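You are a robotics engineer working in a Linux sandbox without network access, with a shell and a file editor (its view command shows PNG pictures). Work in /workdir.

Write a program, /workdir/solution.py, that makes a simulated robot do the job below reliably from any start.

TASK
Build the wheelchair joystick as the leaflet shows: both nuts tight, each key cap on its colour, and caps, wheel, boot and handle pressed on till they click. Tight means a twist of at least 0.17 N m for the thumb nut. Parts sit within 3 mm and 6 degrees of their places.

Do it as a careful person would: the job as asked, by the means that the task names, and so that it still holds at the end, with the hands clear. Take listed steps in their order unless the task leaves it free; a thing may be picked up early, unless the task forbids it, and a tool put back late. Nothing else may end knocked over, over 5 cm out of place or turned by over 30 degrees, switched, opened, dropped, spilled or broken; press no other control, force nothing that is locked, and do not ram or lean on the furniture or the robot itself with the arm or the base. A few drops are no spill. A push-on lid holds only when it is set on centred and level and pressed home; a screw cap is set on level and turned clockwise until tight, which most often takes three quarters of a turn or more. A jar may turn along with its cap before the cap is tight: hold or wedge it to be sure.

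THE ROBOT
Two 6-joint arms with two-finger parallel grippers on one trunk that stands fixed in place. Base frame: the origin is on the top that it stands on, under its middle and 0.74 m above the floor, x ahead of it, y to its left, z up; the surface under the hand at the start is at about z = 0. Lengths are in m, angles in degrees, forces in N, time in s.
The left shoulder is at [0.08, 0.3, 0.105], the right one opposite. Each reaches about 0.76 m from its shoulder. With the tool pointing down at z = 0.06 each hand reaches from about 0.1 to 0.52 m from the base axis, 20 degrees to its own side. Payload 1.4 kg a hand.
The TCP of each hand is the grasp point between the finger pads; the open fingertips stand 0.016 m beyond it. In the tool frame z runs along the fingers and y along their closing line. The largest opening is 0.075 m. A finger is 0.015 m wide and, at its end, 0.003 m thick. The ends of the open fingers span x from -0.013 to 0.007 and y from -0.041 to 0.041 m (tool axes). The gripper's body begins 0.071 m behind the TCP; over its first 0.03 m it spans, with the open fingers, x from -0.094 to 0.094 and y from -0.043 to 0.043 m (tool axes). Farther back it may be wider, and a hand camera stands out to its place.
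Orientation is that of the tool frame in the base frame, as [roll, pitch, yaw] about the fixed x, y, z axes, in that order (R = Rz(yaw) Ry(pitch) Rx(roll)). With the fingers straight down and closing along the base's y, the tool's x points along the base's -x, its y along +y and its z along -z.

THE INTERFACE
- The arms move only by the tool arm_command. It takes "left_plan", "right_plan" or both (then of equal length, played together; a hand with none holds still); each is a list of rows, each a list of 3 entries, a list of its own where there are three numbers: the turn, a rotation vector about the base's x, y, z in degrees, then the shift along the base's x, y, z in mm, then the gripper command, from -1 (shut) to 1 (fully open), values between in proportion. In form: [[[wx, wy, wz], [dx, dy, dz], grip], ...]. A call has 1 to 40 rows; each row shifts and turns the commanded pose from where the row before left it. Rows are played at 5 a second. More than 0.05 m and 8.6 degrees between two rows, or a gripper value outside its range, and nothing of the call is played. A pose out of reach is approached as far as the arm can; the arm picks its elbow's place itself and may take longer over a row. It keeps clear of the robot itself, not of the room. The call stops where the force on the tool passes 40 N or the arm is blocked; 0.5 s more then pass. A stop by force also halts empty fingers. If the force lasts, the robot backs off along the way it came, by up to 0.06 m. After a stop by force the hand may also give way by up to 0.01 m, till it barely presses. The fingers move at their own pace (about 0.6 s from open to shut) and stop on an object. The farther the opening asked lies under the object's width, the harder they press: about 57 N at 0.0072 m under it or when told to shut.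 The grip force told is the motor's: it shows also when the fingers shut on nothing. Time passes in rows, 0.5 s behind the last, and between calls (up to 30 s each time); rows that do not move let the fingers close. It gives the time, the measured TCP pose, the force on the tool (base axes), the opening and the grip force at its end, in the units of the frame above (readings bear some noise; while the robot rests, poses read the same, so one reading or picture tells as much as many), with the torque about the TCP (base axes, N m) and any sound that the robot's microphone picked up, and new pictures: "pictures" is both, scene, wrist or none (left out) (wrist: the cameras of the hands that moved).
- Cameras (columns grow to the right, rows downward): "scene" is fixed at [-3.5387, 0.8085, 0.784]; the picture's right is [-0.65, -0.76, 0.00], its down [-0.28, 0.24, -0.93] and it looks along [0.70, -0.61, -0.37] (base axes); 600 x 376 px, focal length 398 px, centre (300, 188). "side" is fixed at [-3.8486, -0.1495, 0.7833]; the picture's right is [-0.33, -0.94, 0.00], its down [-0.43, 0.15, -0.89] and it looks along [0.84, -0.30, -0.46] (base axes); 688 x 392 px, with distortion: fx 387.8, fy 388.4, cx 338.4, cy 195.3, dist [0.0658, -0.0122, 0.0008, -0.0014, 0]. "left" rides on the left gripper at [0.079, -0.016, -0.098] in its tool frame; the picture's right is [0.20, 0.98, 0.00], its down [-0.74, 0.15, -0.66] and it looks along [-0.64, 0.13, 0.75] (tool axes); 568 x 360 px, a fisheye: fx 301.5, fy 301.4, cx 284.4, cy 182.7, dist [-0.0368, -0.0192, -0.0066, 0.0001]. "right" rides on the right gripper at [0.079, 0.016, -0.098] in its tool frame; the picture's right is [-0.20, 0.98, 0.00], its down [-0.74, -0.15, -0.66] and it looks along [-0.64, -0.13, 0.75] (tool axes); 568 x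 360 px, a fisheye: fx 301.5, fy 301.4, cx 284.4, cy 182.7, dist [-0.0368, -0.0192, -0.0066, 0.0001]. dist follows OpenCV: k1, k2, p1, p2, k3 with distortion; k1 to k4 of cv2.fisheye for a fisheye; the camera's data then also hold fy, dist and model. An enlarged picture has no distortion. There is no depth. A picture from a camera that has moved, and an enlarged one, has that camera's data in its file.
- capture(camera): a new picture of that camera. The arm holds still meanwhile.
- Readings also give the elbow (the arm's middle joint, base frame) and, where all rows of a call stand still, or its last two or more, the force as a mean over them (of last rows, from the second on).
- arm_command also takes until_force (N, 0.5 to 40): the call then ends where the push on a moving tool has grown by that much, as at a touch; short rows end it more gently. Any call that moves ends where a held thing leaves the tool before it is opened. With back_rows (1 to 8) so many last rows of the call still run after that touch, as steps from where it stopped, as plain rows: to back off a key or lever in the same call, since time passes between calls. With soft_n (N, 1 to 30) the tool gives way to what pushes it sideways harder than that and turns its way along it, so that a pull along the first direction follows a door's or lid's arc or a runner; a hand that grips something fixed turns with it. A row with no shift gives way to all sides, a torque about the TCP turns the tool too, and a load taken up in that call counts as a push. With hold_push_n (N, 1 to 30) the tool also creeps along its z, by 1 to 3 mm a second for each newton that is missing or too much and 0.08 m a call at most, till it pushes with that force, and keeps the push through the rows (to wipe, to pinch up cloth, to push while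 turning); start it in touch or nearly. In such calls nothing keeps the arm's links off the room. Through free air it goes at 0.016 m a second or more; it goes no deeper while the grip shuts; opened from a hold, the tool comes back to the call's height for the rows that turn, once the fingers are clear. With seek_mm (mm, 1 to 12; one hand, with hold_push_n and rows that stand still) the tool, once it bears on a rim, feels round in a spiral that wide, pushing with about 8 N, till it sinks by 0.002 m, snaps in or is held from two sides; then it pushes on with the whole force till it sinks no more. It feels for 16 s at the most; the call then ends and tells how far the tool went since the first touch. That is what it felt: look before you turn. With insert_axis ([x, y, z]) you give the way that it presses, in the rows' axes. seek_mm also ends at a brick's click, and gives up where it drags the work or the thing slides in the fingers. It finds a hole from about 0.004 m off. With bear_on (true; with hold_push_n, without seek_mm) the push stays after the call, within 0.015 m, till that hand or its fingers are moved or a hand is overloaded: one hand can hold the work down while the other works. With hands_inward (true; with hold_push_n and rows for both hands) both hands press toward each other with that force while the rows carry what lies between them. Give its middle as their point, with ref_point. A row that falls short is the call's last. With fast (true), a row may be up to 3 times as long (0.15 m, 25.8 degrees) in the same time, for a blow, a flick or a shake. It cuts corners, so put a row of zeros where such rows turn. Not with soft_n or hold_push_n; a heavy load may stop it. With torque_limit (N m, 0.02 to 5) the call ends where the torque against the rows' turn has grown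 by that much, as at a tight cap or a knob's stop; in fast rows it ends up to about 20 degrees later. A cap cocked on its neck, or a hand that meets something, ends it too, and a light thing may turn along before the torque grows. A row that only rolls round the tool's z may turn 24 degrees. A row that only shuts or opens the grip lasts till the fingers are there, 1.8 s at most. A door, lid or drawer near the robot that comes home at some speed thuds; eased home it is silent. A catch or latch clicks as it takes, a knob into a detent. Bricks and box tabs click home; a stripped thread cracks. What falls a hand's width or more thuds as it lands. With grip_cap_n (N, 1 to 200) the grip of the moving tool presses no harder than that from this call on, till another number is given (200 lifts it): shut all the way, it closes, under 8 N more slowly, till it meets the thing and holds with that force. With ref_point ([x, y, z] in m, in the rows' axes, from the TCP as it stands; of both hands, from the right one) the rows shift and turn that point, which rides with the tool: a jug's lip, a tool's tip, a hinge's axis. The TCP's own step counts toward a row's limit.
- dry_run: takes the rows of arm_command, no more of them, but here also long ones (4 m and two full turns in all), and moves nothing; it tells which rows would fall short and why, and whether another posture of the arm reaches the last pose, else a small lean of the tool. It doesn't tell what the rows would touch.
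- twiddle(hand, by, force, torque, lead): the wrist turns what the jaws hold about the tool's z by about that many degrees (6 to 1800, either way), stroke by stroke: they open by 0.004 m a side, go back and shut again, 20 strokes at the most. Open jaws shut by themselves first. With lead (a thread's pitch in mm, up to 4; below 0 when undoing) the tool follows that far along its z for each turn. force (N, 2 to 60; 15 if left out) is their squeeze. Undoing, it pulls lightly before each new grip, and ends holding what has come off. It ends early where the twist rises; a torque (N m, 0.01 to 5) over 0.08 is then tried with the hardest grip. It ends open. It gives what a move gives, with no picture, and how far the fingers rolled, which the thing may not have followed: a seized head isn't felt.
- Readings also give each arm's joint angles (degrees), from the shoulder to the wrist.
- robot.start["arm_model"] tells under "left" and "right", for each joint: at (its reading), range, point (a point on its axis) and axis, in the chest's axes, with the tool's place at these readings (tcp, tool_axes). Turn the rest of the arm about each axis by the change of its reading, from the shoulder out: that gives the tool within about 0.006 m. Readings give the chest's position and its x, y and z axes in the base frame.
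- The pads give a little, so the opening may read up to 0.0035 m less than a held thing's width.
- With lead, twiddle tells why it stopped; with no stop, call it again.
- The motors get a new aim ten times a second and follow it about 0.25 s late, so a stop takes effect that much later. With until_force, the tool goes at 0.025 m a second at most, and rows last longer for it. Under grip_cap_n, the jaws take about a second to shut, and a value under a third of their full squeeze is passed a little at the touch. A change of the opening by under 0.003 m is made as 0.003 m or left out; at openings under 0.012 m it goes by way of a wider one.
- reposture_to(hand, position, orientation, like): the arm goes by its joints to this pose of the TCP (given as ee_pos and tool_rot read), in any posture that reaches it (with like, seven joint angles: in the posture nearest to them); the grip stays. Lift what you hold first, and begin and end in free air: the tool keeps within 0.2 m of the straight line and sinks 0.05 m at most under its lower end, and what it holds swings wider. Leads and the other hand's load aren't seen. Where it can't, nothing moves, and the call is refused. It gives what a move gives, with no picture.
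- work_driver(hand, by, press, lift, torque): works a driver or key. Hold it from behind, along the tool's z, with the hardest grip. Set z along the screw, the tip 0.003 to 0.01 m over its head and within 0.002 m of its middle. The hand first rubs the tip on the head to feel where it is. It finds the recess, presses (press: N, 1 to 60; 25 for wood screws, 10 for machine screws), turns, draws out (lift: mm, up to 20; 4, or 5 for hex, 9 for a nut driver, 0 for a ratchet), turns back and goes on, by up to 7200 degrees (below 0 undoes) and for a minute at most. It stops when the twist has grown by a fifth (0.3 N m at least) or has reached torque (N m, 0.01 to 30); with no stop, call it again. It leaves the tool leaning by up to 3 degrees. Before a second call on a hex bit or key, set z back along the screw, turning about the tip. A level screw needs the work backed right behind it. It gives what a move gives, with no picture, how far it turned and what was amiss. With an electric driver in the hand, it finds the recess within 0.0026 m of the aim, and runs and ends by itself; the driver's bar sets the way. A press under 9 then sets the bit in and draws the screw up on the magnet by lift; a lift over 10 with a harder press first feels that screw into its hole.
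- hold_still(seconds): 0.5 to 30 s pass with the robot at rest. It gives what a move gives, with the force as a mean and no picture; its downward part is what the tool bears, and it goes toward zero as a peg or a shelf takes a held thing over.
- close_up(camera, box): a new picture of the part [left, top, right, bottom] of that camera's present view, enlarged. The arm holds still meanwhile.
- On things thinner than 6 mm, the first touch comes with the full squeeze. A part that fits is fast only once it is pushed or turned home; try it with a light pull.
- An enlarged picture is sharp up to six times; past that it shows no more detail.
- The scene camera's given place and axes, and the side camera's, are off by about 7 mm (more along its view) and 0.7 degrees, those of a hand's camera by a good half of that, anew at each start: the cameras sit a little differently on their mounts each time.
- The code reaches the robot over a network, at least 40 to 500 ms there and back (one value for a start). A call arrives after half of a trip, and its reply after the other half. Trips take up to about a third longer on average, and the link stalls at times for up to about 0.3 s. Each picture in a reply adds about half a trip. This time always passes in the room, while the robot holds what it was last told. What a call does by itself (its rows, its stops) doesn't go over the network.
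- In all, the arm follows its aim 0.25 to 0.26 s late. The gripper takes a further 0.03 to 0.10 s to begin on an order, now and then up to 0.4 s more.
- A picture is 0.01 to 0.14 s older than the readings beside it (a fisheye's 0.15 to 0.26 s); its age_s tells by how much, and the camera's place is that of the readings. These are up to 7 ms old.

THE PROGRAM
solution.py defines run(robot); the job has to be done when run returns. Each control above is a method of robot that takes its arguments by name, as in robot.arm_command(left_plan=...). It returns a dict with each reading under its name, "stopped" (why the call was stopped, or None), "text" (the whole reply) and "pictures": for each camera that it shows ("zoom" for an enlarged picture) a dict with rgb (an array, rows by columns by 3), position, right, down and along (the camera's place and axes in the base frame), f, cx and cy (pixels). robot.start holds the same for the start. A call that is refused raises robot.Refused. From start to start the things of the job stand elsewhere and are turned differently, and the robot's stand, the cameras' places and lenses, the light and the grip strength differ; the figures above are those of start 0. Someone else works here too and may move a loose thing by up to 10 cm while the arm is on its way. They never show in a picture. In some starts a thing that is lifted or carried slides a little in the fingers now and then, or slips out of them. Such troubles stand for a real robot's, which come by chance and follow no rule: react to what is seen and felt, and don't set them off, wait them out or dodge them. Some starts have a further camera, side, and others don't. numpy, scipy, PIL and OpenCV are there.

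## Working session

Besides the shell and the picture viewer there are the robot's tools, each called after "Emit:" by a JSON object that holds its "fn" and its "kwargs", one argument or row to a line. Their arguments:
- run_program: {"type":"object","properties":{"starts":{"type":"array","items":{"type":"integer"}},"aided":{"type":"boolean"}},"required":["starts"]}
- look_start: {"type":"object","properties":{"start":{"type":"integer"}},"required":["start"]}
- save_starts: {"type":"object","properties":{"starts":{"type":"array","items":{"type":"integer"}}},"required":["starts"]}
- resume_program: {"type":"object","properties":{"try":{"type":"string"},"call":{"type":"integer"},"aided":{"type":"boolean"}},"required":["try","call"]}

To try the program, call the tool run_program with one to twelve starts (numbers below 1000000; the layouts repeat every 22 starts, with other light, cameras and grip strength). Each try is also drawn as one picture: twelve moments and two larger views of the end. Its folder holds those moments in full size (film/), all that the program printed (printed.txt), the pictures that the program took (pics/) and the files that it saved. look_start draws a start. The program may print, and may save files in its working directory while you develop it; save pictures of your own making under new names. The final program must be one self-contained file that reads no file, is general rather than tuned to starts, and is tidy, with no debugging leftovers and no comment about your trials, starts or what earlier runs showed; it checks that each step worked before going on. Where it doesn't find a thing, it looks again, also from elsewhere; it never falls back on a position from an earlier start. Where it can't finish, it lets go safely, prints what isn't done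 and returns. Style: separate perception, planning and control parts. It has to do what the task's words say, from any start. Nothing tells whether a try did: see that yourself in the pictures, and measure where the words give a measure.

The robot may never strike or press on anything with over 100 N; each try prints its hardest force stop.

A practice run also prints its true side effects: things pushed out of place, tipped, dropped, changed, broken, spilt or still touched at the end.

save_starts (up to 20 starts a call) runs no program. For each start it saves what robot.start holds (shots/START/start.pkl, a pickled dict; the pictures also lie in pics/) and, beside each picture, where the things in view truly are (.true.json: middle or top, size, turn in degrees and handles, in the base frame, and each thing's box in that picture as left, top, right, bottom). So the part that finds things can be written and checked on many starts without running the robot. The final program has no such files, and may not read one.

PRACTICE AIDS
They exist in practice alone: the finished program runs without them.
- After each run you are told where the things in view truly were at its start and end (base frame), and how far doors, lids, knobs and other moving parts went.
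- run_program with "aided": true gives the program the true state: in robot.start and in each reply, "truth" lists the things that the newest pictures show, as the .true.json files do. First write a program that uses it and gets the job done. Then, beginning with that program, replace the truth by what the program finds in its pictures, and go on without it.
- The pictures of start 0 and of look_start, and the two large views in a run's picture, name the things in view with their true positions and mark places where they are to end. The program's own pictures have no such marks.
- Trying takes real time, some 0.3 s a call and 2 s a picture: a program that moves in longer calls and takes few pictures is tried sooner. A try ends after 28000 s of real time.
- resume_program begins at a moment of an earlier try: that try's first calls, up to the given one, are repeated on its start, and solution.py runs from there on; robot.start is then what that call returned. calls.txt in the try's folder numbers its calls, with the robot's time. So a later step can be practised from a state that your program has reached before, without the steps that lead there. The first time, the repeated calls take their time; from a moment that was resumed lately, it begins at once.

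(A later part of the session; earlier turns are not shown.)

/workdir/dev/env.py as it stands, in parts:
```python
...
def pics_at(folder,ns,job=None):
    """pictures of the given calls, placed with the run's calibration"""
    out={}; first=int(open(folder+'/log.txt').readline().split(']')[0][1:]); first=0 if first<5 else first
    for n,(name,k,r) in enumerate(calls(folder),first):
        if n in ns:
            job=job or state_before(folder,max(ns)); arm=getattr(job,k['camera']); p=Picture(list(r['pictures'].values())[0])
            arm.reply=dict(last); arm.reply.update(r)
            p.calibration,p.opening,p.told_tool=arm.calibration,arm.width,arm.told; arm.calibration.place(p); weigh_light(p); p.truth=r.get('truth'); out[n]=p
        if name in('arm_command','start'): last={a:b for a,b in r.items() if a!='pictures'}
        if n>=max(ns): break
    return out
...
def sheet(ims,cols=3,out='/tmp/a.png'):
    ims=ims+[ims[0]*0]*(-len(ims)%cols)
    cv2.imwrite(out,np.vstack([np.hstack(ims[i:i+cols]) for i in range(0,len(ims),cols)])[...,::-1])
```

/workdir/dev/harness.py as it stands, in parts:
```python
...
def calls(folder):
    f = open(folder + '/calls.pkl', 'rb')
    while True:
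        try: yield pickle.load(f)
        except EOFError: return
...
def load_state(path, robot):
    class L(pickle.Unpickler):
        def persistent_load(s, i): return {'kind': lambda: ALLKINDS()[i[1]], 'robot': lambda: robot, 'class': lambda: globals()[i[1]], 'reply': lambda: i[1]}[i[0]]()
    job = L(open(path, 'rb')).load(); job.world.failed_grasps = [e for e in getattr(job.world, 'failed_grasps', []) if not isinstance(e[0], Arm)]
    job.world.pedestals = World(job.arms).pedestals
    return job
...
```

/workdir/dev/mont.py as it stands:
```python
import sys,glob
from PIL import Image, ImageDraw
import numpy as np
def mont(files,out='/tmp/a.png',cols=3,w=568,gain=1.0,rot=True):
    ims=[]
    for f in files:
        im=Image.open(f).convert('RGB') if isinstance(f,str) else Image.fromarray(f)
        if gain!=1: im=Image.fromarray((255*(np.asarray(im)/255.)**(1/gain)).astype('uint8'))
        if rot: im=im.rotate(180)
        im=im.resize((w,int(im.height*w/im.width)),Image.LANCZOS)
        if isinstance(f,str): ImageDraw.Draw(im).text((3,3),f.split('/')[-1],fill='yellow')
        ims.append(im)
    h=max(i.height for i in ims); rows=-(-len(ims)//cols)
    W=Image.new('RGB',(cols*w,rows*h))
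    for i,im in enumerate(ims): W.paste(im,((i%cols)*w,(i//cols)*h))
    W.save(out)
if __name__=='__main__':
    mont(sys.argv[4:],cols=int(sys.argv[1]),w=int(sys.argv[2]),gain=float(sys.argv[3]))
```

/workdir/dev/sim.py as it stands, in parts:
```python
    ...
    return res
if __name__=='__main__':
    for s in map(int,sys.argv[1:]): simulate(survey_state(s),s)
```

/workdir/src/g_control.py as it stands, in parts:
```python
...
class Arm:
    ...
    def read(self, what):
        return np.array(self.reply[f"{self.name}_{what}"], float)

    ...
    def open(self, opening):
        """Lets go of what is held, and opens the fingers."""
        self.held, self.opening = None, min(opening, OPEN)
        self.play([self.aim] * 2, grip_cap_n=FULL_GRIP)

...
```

```bash
cd /workdir; cat src/b_models.py src/f_planning.py
```

```text
# ======================================================================================================================
# Part models. Colours are relative to the table top's.
# ======================================================================================================================

TABLE = np.ones(3)
DARK = np.array([0.27, 0.30, 0.36])
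BLACK = np.array([0.21, 0.22, 0.26])
SHELL = np.array([0.32, 0.36, 0.46])
PANEL = np.array([0.72, 0.80, 0.99])
PALE = np.array([0.95, 1.03, 1.24])
PEARL = np.array([0.90, 0.96, 1.15])
STEEL = np.array([1.05, 1.12, 1.32])
BRASS = np.array([0.85, 0.66, 0.20])
BLUE = np.array([0.28, 0.52, 1.10])
ORANGE = np.array([1.15, 0.63, 0.25])
RED = np.array([0.88, 0.28, 0.29])
YELLOW = np.array([1.10, 0.98, 0.26])
GREEN = np.array([0.30, 0.68, 0.40])
LACQUER = np.array([0.22, 0.50, 0.32])
OPEN = 75 * MM
FULL_GRIP = 200
PADS = np.array([0, 0, 10 * MM])  # Where the fingers bear on a part, in the tool frame.


@functools.lru_cache(maxsize=40)
def hand_model(opening):
    """The fingers and the gripper's body in the tool frame, for an opening in millimetres."""
    def level(z, back, front_thickness, back_thickness):
        face = 1.33 * (16 - z) / 50
        return [(back, face, z), (6, face, z), (6, front_thickness, z), (back, back_thickness, z)]

    tip = level(15.7, -5.3, 1.9, 1.5) + [(5.4, 1.6, 16)] + level(14.7, -6.3, 2.7, 2.5)
    levels = [tip, level(-10, -29.8, 7, 4.5), level(-25, -44, 13.3, 8), level(-46, -68, 22.7, 12),
              level(-72, -94, 24, 20)]
    pieces = [Piece([(x, side * (y + opening / 2), z) for x, y, z in levels[k] + levels[k + 1]], DARK, k < 3)
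              for side in (-1, 1) for k in range(4)]
    return pieces + [Piece(block(104, 88, -130, -66, x=-42), DARK, False)]


def hand_points(opening):
    """Points along the hand's lower edges and under its body and camera, for checking clearance."""
    levels = np.array([(16, -6, 3), (-10, -30, 7), (-25, -44, 14.5), (-46, -68, 25), (-68, -94, 27)])
    heights = np.arange(16, -69, -6.0)
    back, thickness = (np.interp(-heights, -levels[:, 0], levels[:, k]) for k in (1, 2))
    fingers = [(x, side * (opening / MM / 2 + y), z) for z, b, t in zip(heights, back, thickness)
               for x, y in ((6, 0), (6, t), (b, 0), (b, 0.9 * t), (b / 2 + 3, t)) for side in (-1, 1)]
    body = itertools.product(np.linspace(-94, 12, 13), np.linspace(-56, 56, 11), (-68,))
    heel = itertools.product((-94, -81), np.linspace(-44, 44, 9), (-50,))
    camera = itertools.product(np.linspace(30, 100, 6), np.linspace(-38, 38, 7), (-72,))
    return np.array([*fingers, *body, *heel, *camera]) * MM


class Grip:
    """Where the fingers take a part, in millimetres: their tips' height, the width, and the hand's possible yaws.

    The hand comes in over the part's top, unless it comes astride a thin part. It may be rolled round a lying one.
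    """

    def __init__(self, tips, width, yaws, x=0.0, y=0.0, force=FULL_GRIP, astride=False, roll=0.0):
        self.tips = np.array([x, y, tips]) * MM
        self.width, self.yaws, self.force, self.astride, self.roll = width * MM, yaws, force, astride, roll

    def tool(self, yaw, lean=0.0):
        """The tool's pose in the part's frame. A positive lean, about the closing line, lowers the camera."""
        rise = 6 * MM * (np.cos(lean * DEG) + abs(np.sin(lean * DEG)))
        return (pose(self.tips + (0, 0, rise)) @ about("x", self.roll) @ about("z", yaw) @ about("y", -lean)
                @ DOWN @ pose(-PADS))


class Kind:
    """A kind of part. Its frame lies in the middle of its underside.

    period is the yaw after which it repeats, and level the height in millimetres at which it is looked for.
    """

    def __init__(self, name, pieces, period, grips, level):
        self.name, self.pieces, self.period, self.grips, self.level = name, pieces, period, grips, level * MM
        self.corners = np.concatenate([piece.points for piece in pieces])
        self.low, self.high = self.corners.min(0), self.corners.max(0)
        self.long = self.high[0] > 0.06
        self.upright, self.rest = self, np.eye(4)
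        self.box = np.array(list(itertools.product(*zip(self.low, self.high))))
        self.skin = np.array(list(itertools.product(
            *(np.linspace(a, b, 2 + int((b - a) / (12 * MM))) for a, b in zip(self.low[:2], self.high[:2])),
            (self.low[2], self.high[2]))))


def tipped(kind, rest, grips, level):
    """A kind as it lies on its side; rest is the upright kind's frame in the new one."""
    pieces = [Piece(apply(rest, piece.points) / MM, piece.colour, piece.traced) for piece in kind.pieces]
    result = Kind("lying " + kind.name, pieces, 360, grips, level)
    result.upright, result.rest = kind, rest
    return result


def disc(radius, z, x=0.0, y=0.0):
    return lathe([(radius, z - 0.02), (radius, z)], x, y)


def peg(radius, bottom, top, chamfer, x=0.0, y=0.0):
    return lathe([(radius, bottom), (radius, top - chamfer), (radius - chamfer, top)], x, y)


ANY_YAW = tuple(range(0, 360, 15))
STUDS = (-76.9, 76.9)
KEYS = {"green": (GREEN, -18), "yellow": (YELLOW, 0), "red": (RED, 18)}

CASE_SHELL = np.array(slab(180, 56, 7.9, [(3.1, 0), (0.4, 2.8), (0, 33.2), (0.75, 34)]))

CASE = Kind("case", [
    Piece(CASE_SHELL[CASE_SHELL[:, 2] < 3], DARK),
    *(Piece(CASE_SHELL[CASE_SHELL[:, 0] * side > 0], DARK) for side in (-1, 1)),
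    *(Piece(CASE_SHELL[CASE_SHELL[:, 1] * side > 24.5], DARK) for side in (-1, 1)),
    *(Piece(lathe([(6.5, 3), (6.5, 34)], x, sides=12), DARK, False) for x in STUDS),
    Piece([(-90 - z, y, x + 17.5) for x, y, z in lathe([(4.8, -1), (4.8, 11.8)], sides=16)], BLACK),
    *(Piece(peg(3, 34.5, 55, 0.8, x), STEEL) for x in STUDS),
], 360, [Grip(12, 56, (0, 180), x) for x in (0, -25, 25, -45, 45)], 15)

BOARD = Kind("circuit board", [
    Piece(block(58, 42, 0, 1.6), LACQUER),
    Piece(slab(17.8, 17.8, 0.7, [(0, 1.6), (0, 19.2), (0.5, 19.7)], y=-1.9), BLACK),
    *(Piece(peg(3.4, 1.6, 10.7, 0.4, x, -12), STEEL) for x in (-21, 21)),
    *(Piece(disc(2.6, 1.65, x, 13), 0.7 * TABLE, False) for x in (-21, 21)),
], 360, [Grip(7, 18, (0, 180), y=-2), Grip(12.5, 18, (90, 270), y=-2)], 2)

UNIT = Kind("stick unit", [
    Piece(slab(32, 32, 0.6, [(0, 0), (0, 22.8), (0.4, 23.2)]), BLUE),
    Piece(lathe([(11, 23.2), (10.2, 25.2), (8.2, 27), (5, 28.2)]), BLACK),
    Piece(peg(5, 28.2, 85.6, 1), np.array([0.95, 0.98, 1.08])),
], 90, [Grip(52, 10, ANY_YAW), Grip(31, 10, ANY_YAW, astride=True)], 15)

COVER = Kind("cover", [
    Piece(slab(180, 56, 8.1, [(0, 0), (0, 9.3), (0.6, 9.9)]), SHELL),
    Piece(block(64, 52, 9.9, 9.95, x=-30), PANEL),
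    *(Piece(disc(8.3, 10, -12, y), colour) for colour, y in KEYS.values()),
    *(Piece(peg(3, 10, 15.8, 1, -12, y), PALE) for _, y in KEYS.values()),
    Piece(peg(3, 10, 18.8, 1.3, -43), PANEL),
    Piece(lathe([(16.3, 9.9), (16.3, 15)], 30), SHELL),
], 360, [Grip(2.5, 56, (0, 180), x) for x in (0, -20, 20, -40, 40)], 9)

NUT = Kind("thumb nut", [
    Piece(lathe([(10.4, 3.4), (10.9, 3.9), (10.9, 12.5), (10.4, 13)]), BRASS),
    Piece(disc(3.27, 13.05), np.array([0.4, 0.2, 0.05])),
    Piece(lathe([(7, 0), (7, 3.4)]), 0.6 * BRASS, False),
], 0, [Grip(4, 21.5, ANY_YAW)], 9)

CAPS = {name: Kind(name + " cap", [Piece(lathe([(6.7, 0), (7, 0.3), (7, 10.7), (5.8, 12)]), colour)], 0,
                   [Grip(4, 14, ANY_YAW)], 9) for name, (colour, _) in KEYS.items()}

WHEEL = Kind("speed wheel", [Piece(lathe([(10.85, 0), (10.85, 15), (9.85, 16)]), PEARL)], 0,
             [Grip(4.5, 21.5, ANY_YAW)], 15)

BOOT = Kind("rubber boot", [
    Piece(lathe([(21.3, 0), (21.3, 8.4), (16, 11)]), BLACK),
    Piece(lathe([(16.3, 10.5), (18.4, 12.6), (13.4, 15.2)]), BLACK),
    Piece(lathe([(13.5, 15), (15.5, 17), (10.5, 19.7)]), BLACK),
    Piece(lathe([(10, 20), (11.9, 22), (6.3, 26)]), BLACK),
], 0, [Grip(3.5, 42.5, ANY_YAW, force=10)], 9)

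HANDLE = Kind("handle", [
    Piece(lathe([(10.3, 0), (10.1, 16)]), ORANGE),
    Piece(lathe([(10.1, 16), (15.2, 29), (16.2, 39), (12.7, 47), (5.6, 50.4)]), ORANGE),
], 0, [Grip(20, 32, ANY_YAW)], 15)
LYING_HANDLE = tipped(HANDLE, shift(z=14.5 * MM) @ about("y", 79.5) @ shift(z=-25 * MM), [
    Grip(8, 32, (0, 180), 12), *(Grip(10.5, 32, (0, 180), 12, roll=roll) for roll in (-12, 12))], 15)

PARTS = [COVER, CASE, BOARD, UNIT, HANDLE, BOOT, NUT, NUT, WHEEL, *CAPS.values()]

RESTING = {kind: [kind] for kind in (CASE, BOARD, UNIT, COVER, NUT, WHEEL, BOOT, *CAPS.values())}
RESTING[HANDLE] = [LYING_HANDLE, HANDLE]


class Step:
    """A step of the leaflet: a part, the part that bears it, its seat there, and how it is made fast.

    heights, in millimetres over the seat: where the part is clear of all, where its fit begins, under which it is
    surely in, and where it rests. The hand takes the given yaw in the host's frame. A spigot is a pin, in the seat's
    frame, that the part goes over.
    """

    def __init__(self, kind, host, seat, heights, fastening=None, yaw=0, spigot=None):
        self.kind, self.host, self.fastening, self.yaw, self.spigot = kind, host, fastening, yaw, spigot
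        self.seat = pose(np.array(seat) * MM)
        self.clear, self.mouth, self.home, self.rest = np.array(heights) * MM
        self.aside = 65 * MM if kind.long else kind.high[1] + 13 * MM if spigot else 0.0


def stick_over(seat):
    return UNIT, [Piece(peg(5, 36 - seat, 55.6 - seat, 1), UNIT.pieces[-1].colour)]


STEPS = [
    Step(BOARD, CASE, (-31, 0, 8), (47, 7, 3.5, 0)),
    Step(UNIT, CASE, (30, 0, 4), (51, 8, 4, 0)),
    Step(COVER, CASE, (0, 0, 34), (56, 21, 4, 0)),
    *(Step(NUT, COVER, (x, 0, 9.9), (14, 11, 7.6, 5.5), "screw", spigot=(CASE, [Piece(peg(3, 0, 11.1, 0.8), STEEL)]))
      for x in STUDS),
    *(Step(CAPS[name], COVER, (-12, y, 9.9), (13, 6, 3.5, 1), "press", 90) for name, (_, y) in KEYS.items()),
    Step(WHEEL, COVER, (-43, 0, 9.9), (16, 9, 5.2, 1.5), "press"),
    Step(BOOT, COVER, (30, 0, 9.9), (46, 22, 9, 5), "press", spigot=stick_over(9.9)),
    Step(HANDLE, COVER, (30, 0, 40), (16, 15.6, 5, 1), "press", spigot=stick_over(40)),
]

LEAFLET_WIDTH, LEAFLET_LEAN = 0.42, 26.8


# ======================================================================================================================
# Planning: where a hand can be, and how it gets there
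# ======================================================================================================================

TRAVEL_HEIGHT = 0.15
CARRY_HEIGHTS = (0.05, 0.08, 0.11)
LIMB_RADIUS = 0.045

# A detour has legs at either end of a way. Each leg swings the arm by an angle, and may fold it into a stance.
FOLDS = ((0.22, 0.15, 5), (0.16, 0.21, 22), (0.14, 0.3, 50))
DIRECT = [([], [])]
FOLDED = DIRECT + [([leg], [leg]) for leg in itertools.product((0, 25, -25), FOLDS[:2])]
WINDING = [([(out, None), (out, fold)], [(back, None), (back, fold)])
           for out, back, fold in itertools.product((0, -35, 35), (0, -35, 35), (None, *FOLDS))]


def stance(arm, bearing, radius, height, lean=0.0, sway=0.0, roll=0.0):
    """A tool pose round an arm's base. The bearing counts toward the other arm, the roll away from it."""
    inward = -np.sign(arm.linkage.base[1])
    return (flat_pose(*arm.linkage.base[:2], bearing * inward, height) @ shift(radius) @ about("y", -lean)
            @ about("x", sway) @ DOWN @ about("z", roll * inward))


def reach(arm, tool, margin=2.0):
    """The motor angles for a tool pose, or None if a joint would come near its end or the elbow near straight.

    The straighter the elbow, the less the wrist can bend down.
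    """
    angles = arm.calibration.motor_angles(tool)
    if angles is None or angles[2] < arm.linkage.crank + (7 + 3 * margin) * DEG:
        return None
    if angles[3] + arm.calibration.values[3] > 0.3 * angles[2] + (69.5 - margin / 2) * DEG:
        return None
    low, high = arm.linkage.limits.T
    return angles if np.all((angles > low + margin * DEG) & (angles < high - margin * DEG)) else None


def straight(arm, start, end):
    """Motor angles along a straight line of the tool, or None if any of it is out of reach."""
    step = step_between(start, end)
    count = int(max(np.linalg.norm(step[3:]) / (12 * MM), np.linalg.norm(step[:3]) / (4 * DEG))) + 1
    path = [reach(arm, nudge(start, step * k / count), 0.0) for k in range(1, count + 1)]
    return None if any(angles is None for angles in path) else path


def least_gap(points, obstacles):
    middle = points.mean(0)
    size = np.linalg.norm(points - middle, axis=1).max()
    least = 0.05
    for pieces, frame in obstacles:
        local, centre = apply(inverse(frame), points), apply(inverse(frame), middle)
        for piece in pieces:
            if np.linalg.norm(centre - piece.centre) - piece.radius - size < least:
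                near = local[np.linalg.norm(local - piece.centre, axis=1) < piece.radius + least]
                if len(near):
                    least = min(least, piece.gap(near).min())
    return least


def gaps(world, arm, angles, points, ignore=()):
    """How far the arm, and these points that ride with its tool, are from the parts, the fixtures and the walls."""
    tool, joints, axes = arm.linkage.joints(angles + arm.calibration.error(angles))
    tool, joints = arm.calibration.foot @ tool, apply(arm.calibration.foot, joints)
    points = apply(tool, points)
    links = np.r_[np.linspace(joints[2], joints[3], 6),
                  [joints[4], joints[4] + 0.06 * axes[4], apply(tool, (-0.044, 0, -0.125))]]
    limbs = min(piece.gap(apply(inverse(frame), links)).min() for (piece,), frame in world.fixtures
                if piece is not world.pedestals[arm.name][0][0])
    return (least_gap(points, world.obstacles(arm, ignore)),
            min(least_gap(points, world.fixtures), limbs - LIMB_RADIUS),
            min(world.wall_gap(points), world.wall_gap(links[3:]) - LIMB_RADIUS))


def clearance(world, arm, angles, points, ignore=()):
    return min(gaps(world, arm, angles, points, ignore))


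def raised(arm, tool, height=TRAVEL_HEIGHT):
    """The highest pose straight above the tool's that the arm reaches, up to a height."""
    best = tool
    for rise in np.arange(0.01, height - tool[2, 3] + 0.005, 0.01):
        if reach(arm, shift(z=rise) @ tool) is None:
            break
        best = shift(z=rise) @ tool
    return best


def way_out(world, arm, margin):
    """Motor angles that take a hand which stands right by the leaflet along the sheet, away from its middle."""
    points = arm.outline_points()
    for (wedge,), frame in world.leaflet:
        side = np.sign(apply(inverse(frame), arm.aimed[:3, 3])[0] - wedge.centre[0])
        for length in np.arange(0, 0.25, 0.02):
            goal = pose(frame[:3, 0] * side * length) @ arm.aimed
            if least_gap(apply(goal, points), world.leaflet) > margin:
                return straight(arm, arm.aimed, goal) if length else None
    return None


def ways_over(arm, goal, height, detours):
    """Paths of motor angles up to a height, across and down to a goal, each with the part that goes across."""
    top, over = raised(arm, arm.aimed, height), raised(arm, goal, height)
    up, down = straight(arm, arm.aimed, top) or [arm.aim_angles], straight(arm, over, goal)
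    first, last = up[-1], reach(arm, over, 0.5)
    if down is None or last is None:
        return

    def via(end, swing, fold):
        return np.r_[end[0] + swing * DEG, (arm.linkage.angles(stance(arm, 0, *fold)) if fold else end)[1:5], end[5]]

    for outward, inward in detours:
        way = [first, *(via(first, *leg) for leg in outward), *(via(last, *leg) for leg in inward[::-1]), last]
        across = [angles for a, b in zip(way, way[1:])
                  for angles in np.linspace(a, b, 2 + int(np.abs(b - a).max() / (4 * DEG)))]
        yield up + across + down, across


def routes(world, arm, goal, margin):
    """Paths of motor angles that take the tool to a goal, the better ones first. A load is carried low if it can be."""
    points = arm.outline_points()
    low = CARRY_HEIGHTS if arm.held and not any(thing.lost for thing in world.things) else ()
    for height, detours in [*((height, DIRECT) for height in low), (TRAVEL_HEIGHT, FOLDED), (TRAVEL_HEIGHT, WINDING)]:
        tight = []
        for path, across in ways_over(arm, goal, height, detours):
            room = np.array([(*gaps(world, arm, angles, points),
                              apply(arm.calibration.true_tool(angles), points)[:, 2].min() - 10 * MM)
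                             for angles in across])
            if room.min() >= margin:
                yield path
            elif height == TRAVEL_HEIGHT and np.all(room.min(0) > np.minimum(1 * MM, room[0] - 2 * MM)):
                tight.append((np.minimum(room.min(1), margin).mean() + room.min(), path))
        yield from (path for _, path in sorted(tight, key=lambda entry: -entry[0]))


def turning(arm, start, axis, degrees, drop=0.0, step=6.0):
    """Motor angles that turn the tool clockwise about an upright axis and sink it, as far as the arm reaches."""
    poses = (pose(axis - (0, 0, drop * share)) @ about("z", -degrees * share) @ pose(-axis) @ start
             for share in np.linspace(0, 1, 2 + int(abs(degrees) / step)))
    path = list(itertools.takewhile(lambda angles: angles is not None, (reach(arm, tool, 0.0) for tool in poses)))
    if len(path) < 2:
        raise Setback("a turn of the hand is out of reach")
    return path


HOVER = 16 * MM
BLOCKED = 2.0  # What counts against a grasp in which the fingers were once held up. Twice rules it out.
UPRIGHT = [(yaw, 0) for yaw in ANY_YAW]
LEANING = [(yaw, lean) for lean in (12, 22, 32, 40, 47, -15, -27, -33, -37, -42) for yaw in ANY_YAW]
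RIGHTING = [(0, lean) for lean in (-33, -39, -27)]  # The camera then sees the part from its side.


class Grasp:
    """A way for an arm to take a thing: the tool's pose in the thing's frame, and the fingers' opening."""

    def __init__(self, arm, kind, grip, yaw, lean, spare=22 * MM):
        self.arm, self.grip, self.yaw, self.lean = arm, grip, yaw, lean
        self.tool = grip.tool(yaw, lean)
        self.opening = min(grip.width + spare, OPEN)
        self.rise = HOVER + (0.0 if grip.astride else kind.high[2] - grip.tips[2])

    def righted(self, kind):
        """The same grasp of a lying part, in the frame of the part as it stands."""
        result = copy.copy(self)
        result.tool = inverse(kind.rest) @ self.tool
        return result


def above(tool, rise):
    """The pose from which the hand comes down to a tool pose; a leaning hand comes in part along its fingers."""
    way = unit((0, 0, 1) - tool[:3, 2])
    return pose(way * rise / way[2]) @ tool


def hand_room(world, grasp, tool, ignore):
    """The least clearance of a hand that comes down to a pose; negative if it cannot get there."""
    heights = (0, grasp.rise / 3, grasp.rise, grasp.rise + 8 * MM)
    stages = [reach(grasp.arm, above(tool, height)) for height in heights]
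    if any(angles is None for angles in stages):
        return -1.0
    points = hand_points(grasp.opening)
    room = apply(tool, points[points[:, 2] < -20 * MM])[:, 2].min()
    for angles in stages[:3]:
        if room > 0:
            room = min(room, clearance(world, grasp.arm, angles, points, ignore))
    return room


def grasp_cost(world, thing, grasp, frame):
    """What speaks against taking a thing, or setting it down, in this way at a place; infinite if it cannot be done."""
    tool = frame @ grasp.tool
    room = hand_room(world, grasp, tool, world.group(thing))
    if room < 2.5 * MM:
        return np.inf
    angles = reach(grasp.arm, tool)
    stretch = max(1 - (angles[2] - grasp.arm.linkage.crank) / (35 * DEG), 0)
    doubt = sum(cost for failed, tried, cost in world.failed_grasps
                if failed.arm is grasp.arm and failed.opening <= grasp.opening
                and distance(tried, tool) < 6 * MM and np.abs(tried - tool).max() < 0.15)
    return (3 * max(1 - room / (14 * MM), 0) ** 2 + abs(grasp.lean) / 25 + (angles[5] / (130 * DEG)) ** 2
            + 2 * stretch + (doubt if doubt <= BLOCKED else np.inf))


def grasps_for(world, thing, arms, ways):
    """The possible grasps of a thing where it stands, from (yaw, lean) pairs, each with its cost, the best first."""
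    rated, kind = [], thing.kind
    for arm, (rank, grip), (yaw, lean) in itertools.product(arms, enumerate(kind.grips), ways):
        for spare, penalty in ((22 * MM, 0), (12 * MM, 0.7)) if yaw in grip.yaws else ():
            grasp = Grasp(arm, kind, grip, yaw, lean, spare)
            cost = grasp_cost(world, thing, grasp, thing.pose)
            rated.append((cost + penalty + 0.3 * rank + 1.5 * grip.astride + abs(grip.roll) / 12, grasp))
            if cost < 1 + abs(lean) / 25:
                break
    return sorted((entry for entry in rated if entry[0] < np.inf), key=lambda entry: entry[0])
```

```bash
cd /workdir; cat src/f_planning2.py src/g_control.py
```

```text
BENCH_BEARINGS = range(-75, 40, 3)
ELBOW_ROOM = 0.16


def around(arm, bearing, radius, yaw=0.0):
    """A level pose on the table round an arm's base, turned by a yaw from pointing straight away from it."""
    return flat_pose(*arm.linkage.base[:2], bearing) @ flat_pose(radius, 0, yaw)


def polar(arm, frame):
    """A pose's bearing and radius round an arm's base, and its yaw from pointing straight away from it."""
    x, y = frame[:2, 3] - arm.linkage.base[:2]
    bearing = np.arctan2(y, x) / DEG
    return bearing, np.hypot(x, y), wrap(yaw_of(frame) - bearing)


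def seating_ways(kind, yaw):
    """The ways to take a part from which it can be seated with the hand at a yaw in its frame."""
    return [way for way in UPRIGHT if not kind.period or (way[0] - yaw) % kind.period == 0]


def aligned(hold, step):
    """The hold of a part that repeats as it turns, renamed so that the hand has the step's yaw in the part's frame."""
    off = yaw_of(inverse(hold) @ DOWN) - step.yaw
    return hold @ about("z", off - (wrap(off, step.kind.period) if step.kind.period else 0))


def is_bench(world, frame):
    """Whether the right arm can do every step with the case at this place."""
    arm = world.arms[0]
    _, radius, yaw = polar(arm, frame)
    if not 0.255 < radius < 0.325 or abs(yaw) > 27:
        return False
    works = [(x * MM, 0.064, roll) for x in STUDS for roll in (-80, -40, 0, 40, 80)] + [(0.03, 0.132, 0)]
    for x, height, roll in works:
        angles = reach(arm, levelled(frame) @ flat_pose(x, 0, roll, height - frame[2, 3]) @ DOWN, 1.0)
        if angles is None or clearance(world, arm, angles, hand_points(0.04), world.things) < 12 * MM:
            return False
    return True


def room_round(room_at, kind, frame):
    return room_at(apply(frame, kind.skin[::2])).min()


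def benches(world):
    """Places at which to build, each with what speaks against it, the best first.

    A part by the arm's base is taken with the hand leaning outward, so the bench should not stand before it.
    """
    arm, room_at, rated = world.arms[0], world.free_space(world.built), []
    close = [bearing for bearing, radius, _ in (polar(arm, thing.pose) for thing in world.loose) if radius < 0.14]
    for bearing, radius, yaw in itertools.product(BENCH_BEARINGS, (0.265, 0.277, 0.29, 0.305), (0, -10, 10, -20, 20)):
        frame = around(arm, bearing, radius, yaw)
        room = room_round(room_at, CASE, frame)
        if room > 16 * MM:
            cost = 6 * max(1 - room / (65 * MM), 0) ** 2 + (yaw / 25) ** 2 + max(bearing - 10, 0) / 40
            cost += sum(4 * max(1 - abs(other - bearing) / 45, 0) for other in close)
            rated.append((cost + abs(radius - 0.29) * 8, frame))
    return sorted(rated, key=lambda entry: entry[0])


def spots(world, arm, thing, kind):
    """Free places within an arm's easy reach, each with what speaks against it, the best first."""
    room_at, rated = world.free_space(world.group(thing)), []
    for bearing, radius in itertools.product(range(-100, 100, 4), np.arange(0.22, 0.41, 0.02)):
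        place = around(arm, bearing, radius)
        if room_at(place[:3, 3]) < 25 * MM:
            continue
        for yaw in range(-180, 180, 20 if kind.long else 30):
            frame = place @ about("z", yaw)
            room = room_round(room_at, kind, frame)
            if room > (13 if kind.long else 16) * MM:
                cost = 4 * max(1 - room / (55 * MM), 0) ** 2 + ((radius - 0.3) / 0.09) ** 2
                cost += 0.7 * distance(frame, thing.pose) + ((yaw / 70) ** 2 if kind in (CASE, COVER, BOARD) else 0)
                rated.append((cost, frame))
    return sorted(rated, key=lambda entry: entry[0])


class Station:
    """Where a thing may be put: the kind that it stands as there, rated places, and a test that a place must pass."""

    def __init__(self, kind, places, test=None):
        self.kind, self.places = kind, places
        self.passes = functools.lru_cache(maxsize=None)(lambda index: test is None or test(places[index][1]))

    def best_place(self, world, thing, grasp):
        """The best place at which the thing can be set down in a grasp, with its cost."""
        best, tried = (np.inf, None), 0
        for index, (cost, frame) in enumerate(self.places):
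            if cost >= best[0] or tried > (25 if best[1] is not None else 150):
                break
            angles = reach(grasp.arm, frame @ grasp.tool, 5.0)
            if angles is not None and cost + (angles[5] / (130 * DEG)) ** 2 < best[0] and self.passes(index):
                tried += 1
                best = min(best, (cost + grasp_cost(world, thing, grasp, frame), frame), key=lambda entry: entry[0])
        return best

    def transfers(self, world, thing):
        """Ways to take the thing with either arm and set it down here: grasp, grasp as set down, and place."""
        for ways in (UPRIGHT, LEANING) if self.kind is thing.kind else (RIGHTING,):
            options = []
            for arm in world.arms:
                for cost, grasp in grasps_for(world, thing, [arm], ways)[:12]:
                    if sum(option[1].arm is arm for option in options) < 3:
                        setting = grasp if self.kind is thing.kind else grasp.righted(thing.kind)
                        total, frame = self.best_place(world, thing, setting)
                        options += [(cost + total, grasp, setting, frame)] * (frame is not None)
            yield from (option[1:] for option in sorted(options, key=lambda option: option[0]))


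def offers(world, thing, grasps, frame):
    """Whether one of these grasps would work well with the thing at a place."""
    return any(grasp_cost(world, thing, grasp, frame) < 2.0 for grasp in grasps)


def stations(world, thing, ways):
    """Where to move a thing so that the right hand can take it in one of these ways; the case goes on to a bench.

    Each station lies a stage farther from that goal than the one before; they end at the stage that it has reached.
    """
    right, kind = world.arms[0], thing.kind
    if kind is CASE:
        yield Station(CASE, benches(world), functools.partial(is_bench, world))
    wanted = [(right, kind.upright, ways)] + [(right, kind, RIGHTING)] * (kind is not kind.upright)
    for stage, (arm, standing, how) in enumerate(wanted + [(arm, kind, UPRIGHT) for arm in world.arms]):
        grasps = [Grasp(arm, standing, standing.grips[0], yaw, lean) for yaw, lean in how
                  if yaw in standing.grips[0].yaws]
        test = functools.partial(offers, world, thing, grasps)
        if (stage or kind is CASE) and test(thing.pose):
            return
        yield Station(standing, spots(world, arm, thing, standing), test)


def clearings(world, thing, ways):
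    """What keeps a thing from being moved on: parts, each with a station at which it is out of the way."""
    def far_from(places, *frames):
        return [entry for entry in places if all(distance(entry[1], frame) > ELBOW_ROOM for frame in frames)]

    empty, case = world.with_only(thing), world.part(CASE)
    plans = (plan for station in stations(empty, thing, ways) for plan in station.transfers(empty, thing))
    for grasp, setting, place in itertools.islice(plans, 3):
        for other in (other for other in world.loose if other is not thing):
            pair = world.with_only(thing, other)
            if (grasp_cost(pair, thing, grasp, thing.pose) + grasp_cost(pair, thing, setting, place) == np.inf
                    or room_round(pair.free_space(world.group(thing)), thing.kind, place) < 18 * MM):
                for arm in world.arms:
                    yield other, Station(other.kind, far_from(spots(world, arm, other, other.kind), thing.pose, place))
    if thing is not case and distance(case.pose, thing.pose) < 2 * ELBOW_ROOM:
        yield case, Station(CASE, far_from(benches(world), case.pose, thing.pose), functools.partial(is_bench, world))


# ======================================================================================================================
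# Control: moving one arm
# ======================================================================================================================

class Arm:
    """One arm with its gripper and camera. Poses given to it and read from it are true ones, not the motors'."""

    def __init__(self, robot, name):
        self.robot, self.name, self.reply = robot, name, robot.start
        self.linkage = Linkage(robot.start["arm_model"][name], np.array(robot.start["chest position"]))
        self.lens = Picture(robot.start["pictures"][name])
        self.calibration = Calibration(self.linkage, inverse(self.told) @ self.lens.told)
        self.aim, self.opening, self.pushed, self.sag = self.told, OPEN, np.zeros(3), 0.0
        self.held = self.hold = None
        self.parked, self.sounds = False, ""

    def read(self, what):
        return np.array(self.reply[f"{self.name}_{what}"], float)

    @property
    def told(self):
        return pose(self.read("ee_pos"), Rotation.from_euler("xyz", self.read("tool_rot"), degrees=True).as_matrix())

    @property
    def width(self):
        return max(float(self.read("width")), 0.0)

    @property
    def angles(self):
        return self.linkage.angles(self.told)

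    @property
    def tool(self):
        return self.calibration.true_tool(self.angles)

    @property
    def aim_angles(self):
        return self.linkage.angles(self.aim)

    @property
    def aimed(self):
        return self.calibration.true_tool(self.aim_angles)

    @property
    def poised(self):
        """The aim at which the tool stays where it is without bearing on anything."""
        return shift(z=self.sag) @ self.tool

    @property
    def load(self):
        """Where the held part is."""
        return self.tool @ self.hold

    @property
    def headroom(self):
        """How high over the table the held part's lowest point is."""
        return apply(self.load, self.held.kind.corners)[:, 2].min()

    def outline_points(self):
        points = hand_points(self.opening or self.width)
        return np.r_[points, apply(self.hold, self.held.kind.skin)] if self.held else points

    def note(self, reply):
        """Keeps a reply's readings. Tells why the move ended early, if it did."""
        self.reply, self.parked = reply, False
        self.sounds += str(reply.get("heard", ""))
        log(self.name, "reply", note(self))  # DEBUG
        trouble = reply["stopped"] or next((key for key in reply if "out of reach" in key), None)
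        if trouble:
            self.aim, self.pushed = self.told, np.zeros(3)
        if self.held and self.width < 0.4 * self.held.kind.grips[0].width:
            thing, self.held = self.held, None
            thing.lose(self.load)
            raise Setback(f"the {thing.kind.name} slipped out of the fingers")
        return trouble

    def rows(self, aims):
        steps = (step_between(a, b) for a, b in zip([self.aim, *aims], aims))
        return [[(step[:3] / DEG).tolist(), (step[3:] / MM).tolist(), 2 * self.opening / OPEN - 1] for step in steps]

    def can_follow(self, path):
        """Asks the robot whether a path of motor angles keeps clear of the robot itself."""
        picks = np.unique(np.linspace(0, len(path) - 1, 30).round().astype(int))
        reply = self.robot.dry_run(**{f"{self.name}_plan": self.rows([self.linkage.tool(path[k]) for k in picks])})
        log("dry", reply["text"][:200])  # DEBUG
        return "would fall short" not in reply["text"]

    def play(self, aims, **options):
        """Plays one row for each motor pose."""
        for first in range(0, len(aims), 40):
            reply = self.robot.arm_command(**{f"{self.name}_plan": self.rows(aims[first:first + 40])}, **options)
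            self.aim = aims[first:first + 40][-1]
            trouble = self.note(reply)
            if trouble:
                return trouble
        return None

    def follow(self, path, pace=1.0, rest=3):
        """Follows a path of motor angles, starting and ending gently, then rests for some rows."""
        path = np.array([self.aim_angles] + list(path))
        tools = [self.linkage.tool(angles) for angles in path]
        steps = np.array([step_between(a, b) for a, b in zip(tools, tools[1:])])
        lengths = np.maximum(np.linalg.norm(steps[:, 3:], axis=1) / 0.03, np.linalg.norm(steps[:, :3], axis=1) / 0.12)
        marks = np.r_[0, np.cumsum(lengths / pace + 1e-9)]
        ramp = [0.25, 0.5, 0.75] if marks[-1] > 2 else []
        rows = np.r_[ramp, np.ones(int(np.ceil(max(marks[-1] - 2 * sum(ramp), 0)))), ramp[::-1]]
        times = np.cumsum(rows) / rows.sum() * marks[-1]
        aims = [self.linkage.tool(np.array([np.interp(t, marks, column) for column in path.T])) for t in times]
        return self.play(aims + aims[-1:] * rest)

    def slide(self, goal, pace=0.35):
        """Moves the tool's aim in a straight line."""
        path = straight(self, self.aimed, goal)
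        if path is None:
            raise Setback("a straight move is out of reach")
        if self.follow(path, pace):
            raise Setback("the hand was stopped")

    def guide(self, goal):
        """Moves the tool by what it lacks to a pose, which makes up for how it trails its aim."""
        if distance(self.tool, self.aimed) > 14 * MM:
            raise Setback("the hand does not follow its aim")
        self.slide(nudge(self.aimed, step_between(self.tool, goal)))

    def settle(self, goal, sideways, upward=1.5 * MM):
        """Brings the tool to a pose, judged at the fingertips or under the held part. Tells how much too high it is.

        Joints that stick may jump past the right height, so the later tries may end a little lower.
        """
        points = apply(self.hold, self.held.kind.box[::2]) if self.held else np.array([(0, 0, 16 * MM)])
        self.guide(goal)
        for left in range(5, -1, -1):
            leeway = upward + max(3 - left, 0) * 0.5 * MM
            miss = apply(goal, points) - apply(self.tool, points)
            log("   miss", miss.mean(0) / MM, np.linalg.norm(miss[:, :2], axis=1).max() / MM)  # DEBUG
            there = np.linalg.norm(miss[:, :2], axis=1).max() < sideways and -upward < miss[:, 2].mean() < leeway
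            if there or not left or self.tool[2, 3] - self.aimed[2, 3] > 8 * MM:
                self.sag = max(self.aimed[2, 3] - self.tool[2, 3] - 2 * MM, 0.0)
                return -miss[:, 2].mean()
            self.slide(nudge(self.aimed, np.r_[0, 0, step_between(self.tool, goal)[2], miss.mean(0)]))

    def lift(self, rise):
        """Draws the hand up and back along its fingers; at the end of its reach it also draws in."""
        inward = unit((self.linkage.base - self.aimed[:3, 3]) * (1, 1, 0))
        rise = np.clip(TRAVEL_HEIGHT - self.aimed[2, 3], 0, rise)
        goals = (pose(inward * drawn) @ above(self.aimed, rise) for drawn in np.arange(0, 0.08, 0.005))
        self.slide(next((goal for goal in goals if straight(self, self.aimed, goal)), self.aimed))

    def lower(self):
        """Lowers the held part till it rests on something."""
        while self.headroom > 0.7 * MM and self.tool[2, 3] - self.aimed[2, 3] < 7 * MM:
            self.slide(shift(z=-min(self.headroom + 2.5 * MM, 7 * MM)) @ self.aimed, 0.15)

    def push(self, angles, force, rest=2, slant=0.0):
        """Ramps to a downward push with the arm in a posture. The slant is its sideways share, as a vector."""
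        goal, rise = force * (np.array([0, 0, -1.0]) + slant), force + self.pushed[2]
        levels = np.linspace(self.pushed, goal, 2 + int(max(rise / 4, -rise / 8)))[1:]
        aims = [self.linkage.tool(self.calibration.pushing(angles, level)) for level in levels]
        self.pushed = goal
        return self.play(aims + aims[-1:] * rest)

    def twist(self, path, torque):
        """Follows a path under the present push till the twist rises. Tells whether it did."""
        aims = [self.linkage.tool(self.calibration.pushing(angles, self.pushed)) for angles in path]
        return self.play(aims + aims[-1:] * 2, torque_limit=torque)

    def ease(self, path):
        """Takes the push off, at the posture of a path that the arm has got to."""
        self.push(min(path, key=lambda angles: abs(angles[5] - self.angles[5])), 0, 1)

    def shut(self, force=FULL_GRIP):
        self.opening = 0.0
        self.play([self.aim] * 2, grip_cap_n=force)

    def open(self, opening):
        """Lets go of what is held, and opens the fingers."""
        self.held, self.opening = None, min(opening, OPEN)
        self.play([self.aim] * 2, grip_cap_n=FULL_GRIP)

    def snap(self, points=None):
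        """A picture from the hand's camera: the whole view, or enlarged round some points."""
        box = None
        if points is not None:
            self.lens.camera = self.tool @ self.calibration.mount
            pixels = np.clip(self.lens.pixels(points), 0, self.lens.size)
            low, high = pixels.min(0) - 20, pixels.max(0) + 20
            side = max((high - low).max(), 90)
            if side < 300:
                corner = np.clip((low + high - side) / 2, 0, self.lens.size - side - 1)
                box = [int(value) for value in np.r_[corner, corner + side]]
        if box is None:
            picture = Picture(self.robot.capture(camera=self.name)["pictures"][self.name])
        else:
            picture = Picture(self.robot.close_up(camera=self.name, box=box)["pictures"]["zoom"])
        picture.calibration, picture.opening, picture.told_tool = self.calibration, self.width, self.told
        picture.load = (self.held.kind.pieces, self.hold) if self.held else None
        self.calibration.place(picture)
        if self.calibration.table_colour is not None:
            weigh_light(picture)
        return picture
```

```bash
cd /workdir; head -3 runs/041_start57/log.txt | cut -c1-200; grep -nE "TOPPLED|FOUND|candidate|review" runs/041_start57/log.txt | tail -60 | cut -c1-200; python3 - <<'E'
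exec(open('/workdir/dev/env.py').read())
d='/workdir/runs/041_start57'
print([n for n,(name,k,r) in enumerate(calls(d),139) if name=='capture' and (890<n<=960 or 150<n<=175)])
E
```

```text
[140] dry every row is in reach
[140] TAKE thumb nut [ 316.23 -233.52   -0.03] right 30 0 43.500
[141] dry every row is in reach
856:[940]    candidate speed wheel [ 392.5 -652.5    0. ] 0.289 0.000 0.000 0.000
857:[940]    candidate speed wheel [ 232.5 -657.5    0. ] 0.278 0.000 0.000 0.000
858:[940]    candidate speed wheel [ 260. -720.    0.] 0.259 0.000 0.000 0.000
859:[940]    candidate speed wheel [ 280.  -712.5    0. ] 0.166 0.000 0.000 0.000
894:[991]    candidate speed wheel [ -60.  -607.5    0. ] 0.486 0.000 0.000 0.000
895:[991]    candidate speed wheel [ -60.  -577.5    0. ] 0.465 0.124 25.776 0.229
896:[991]    candidate speed wheel [ -60. -540.    0.] 0.430 0.123 37.518 0.392
897:[991]    candidate speed wheel [ -60. -525.    0.] 0.428 0.181 47.513 1.045
898:[991]    candidate speed wheel [ 615. -695.    0.] 0.244 0.000 0.000 0.000
913:[1012]    candidate speed wheel [ -60.  -607.5    0. ] 0.486 0.000 0.000 0.000
914:[1012]    candidate speed wheel [ -60.  -577.5    0. ] 0.465 0.124 25.776 0.229
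915:[1012]    candidate speed wheel [ -60. -540.    0.] 0.430 0.123 37.518 0.392
916:[1012]    candidate speed wheel [ -60. -525.    0.] 0.428 0.181 47.513 1.045
917:[1012]    candidate speed wheel [ 615. -695.    0.] 0.244 0.000 0.000 0.000
948:[1056]    candidate speed wheel [ -60.  -607.5    0. ] 0.486 0.000 0.000 0.000
949:[1056]    candidate speed wheel [ -60.  -577.5    0. ] 0.465 0.124 25.776 0.229
950:[1056]    candidate speed wheel [ -60. -540.    0.] 0.430 0.123 37.518 0.392
951:[1056]    candidate speed wheel [ -60. -525.    0.] 0.428 0.181 47.513 1.045
952:[1056]    candidate speed wheel [755. 355.   0.] 0.284 0.000 0.000 0.000
953:[1056]    candidate speed wheel [ 615. -695.    0.] 0.244 0.000 0.000 0.000
968:[1077]    candidate speed wheel [ -60.  -607.5    0. ] 0.486 0.000 0.000 0.000
969:[1077]    candidate speed wheel [ -60.  -577.5    0. ] 0.465 0.124 25.776 0.229
970:[1077]    candidate speed wheel [ -60. -540.    0.] 0.430 0.123 37.518 0.392
971:[1077]    candidate speed wheel [ -60. -525.    0.] 0.428 0.181 47.513 1.045
972:[1077]    candidate speed wheel [755. 355.   0.] 0.284 0.000 0.000 -2.760
973:[1077]    candidate speed wheel [ 615. -695.    0.] 0.244 0.000 0.000 0.000
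987:[1096]    review cover [ 0.06  0.05 -0.04  0.7  -0.2  -0.33] 0.883 0.860
988:[1096]    review circuit board [ 0.07  0.22  0.29  1.59 -0.49 -1.39] 0.687 0.588
989:[1096]    review stick unit [-0.07  0.24 -5.57  3.18 -3.61 -1.97] 0.486 0.305
990:[1096]    review lying handle [ 0.02  0.01  2.96  0.16 -0.49  0.03] 0.871 0.816
991:[1096]    review rubber boot [ 0.06 -0.   -7.25  2.17 -2.12 -2.58] 0.747 0.645
992:[1096]    review yellow cap [ 0.02 -0.01 -6.85  0.17 -0.14 -0.77] 0.749 0.711
993:[1096]    candidate stick unit [270. -95.   0.] 0.847 0.494 408.964 -0.991
994:[1096] FOUND stick unit [275.63 -99.57  -0.02] -9.287
1009:[1116]    candidate speed wheel [ 382.5 -655.     0. ] 0.283 0.000 0.000 0.000
1010:[1116]    candidate speed wheel [ 235. -660.    0.] 0.276 0.000 0.000 0.000
1011:[1116]    candidate speed wheel [ 260.  -717.5    0. ] 0.243 0.000 0.000 0.000
1046:[1167]    candidate speed wheel [ -60. -605.    0.] 0.507 0.000 0.000 0.000
1047:[1167]    candidate speed wheel [ -60.  -632.5    0. ] 0.468 0.000 0.000 0.000
1048:[1167]    candidate speed wheel [ -60. -545.    0.] 0.438 0.202 57.858 0.314
1049:[1167]    candidate speed wheel [ 342.5 -830.     0. ] 0.240 0.000 0.000 0.000
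1050:[1167]    candidate speed wheel [ 615. -690.    0.] 0.232 0.000 0.000 0.000
1065:[1188]    candidate speed wheel [ -60. -605.    0.] 0.507 0.000 0.000 0.000
1066:[1188]    candidate speed wheel [ -60.  -632.5    0. ] 0.468 0.000 0.000 0.000
1067:[1188]    candidate speed wheel [ -60. -545.    0.] 0.438 0.202 57.858 0.314
1068:[1188]    candidate speed wheel [ 342.5 -830.     0. ] 0.240 0.000 0.000 0.000
1069:[1188]    candidate speed wheel [ 615. -690.    0.] 0.232 0.000 0.000 0.000
1070:[1188]    candidate speed wheel [ 600.  -657.5    0. ] 0.206 0.000 0.000 0.000
1101:[1232]    candidate speed wheel [ -60. -605.    0.] 0.507 0.000 0.000 0.000
1102:[1232]    candidate speed wheel [ -60.  -632.5    0. ] 0.468 0.000 0.000 0.000
1103:[1232]    candidate speed wheel [ -60. -545.    0.] 0.438 0.202 57.858 0.314
1104:[1232]    candidate speed wheel [ 342.5 -830.     0. ] 0.240 0.000 0.000 0.000
1105:[1232]    candidate speed wheel [750.  357.5   0. ] 0.234 0.000 0.000 0.000
1106:[1232]    candidate speed wheel [ 615. -690.    0.] 0.232 0.000 0.000 0.000
1121:[1253]    candidate speed wheel [ -60. -605.    0.] 0.507 0.000 0.000 0.000
1122:[1253]    candidate speed wheel [ -60.  -632.5    0. ] 0.468 0.000 0.000 0.000
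1123:[1253]    candidate speed wheel [ -60. -545.    0.] 0.438 0.202 57.858 0.314
1124:[1253]    candidate speed wheel [ 342.5 -830.     0. ] 0.240 0.000 0.000 0.000
1125:[1253]    candidate speed wheel [750.  357.5   0. ] 0.234 0.000 0.000 0.000
1126:[1253]    candidate speed wheel [ 615. -690.    0.] 0.232 0.000 0.000 0.000
[156, 159, 162, 165, 168, 171, 907, 910, 913, 916, 919, 922, 925, 928, 931, 934, 937, 940, 943, 946, 949, 952, 955, 958]
```

```bash
cd /workdir; sed -i 's/first=0 if first<5 else first/first=0 if first<5 else first-1/' dev/env.py; cat > /tmp/t13.py <<'E'
exec(open('/workdir/dev/env.py').read())
d='/workdir/runs/041_start57'
job=load_state('/workdir/runs/040_start57/state_139.pkl',None); w=job.world
ns=[n for n,(name,k,r) in enumerate(calls(d),139) if name=='capture' and (904<n<=922 or 153<n<=171)]
P=pics_at(d,ns,job)
if __name__=='__main__':
    ims=[cv2.putText(np.ascontiguousarray((255*(p.rgb/255.)**(1/1.4)).astype('uint8')),str(n),(5,20),0,.7,(255,0,0),2) for n,p in P.items()]
    sheet(ims,3)
E
python3 /tmp/t13.py
```

```text
(no output)
```

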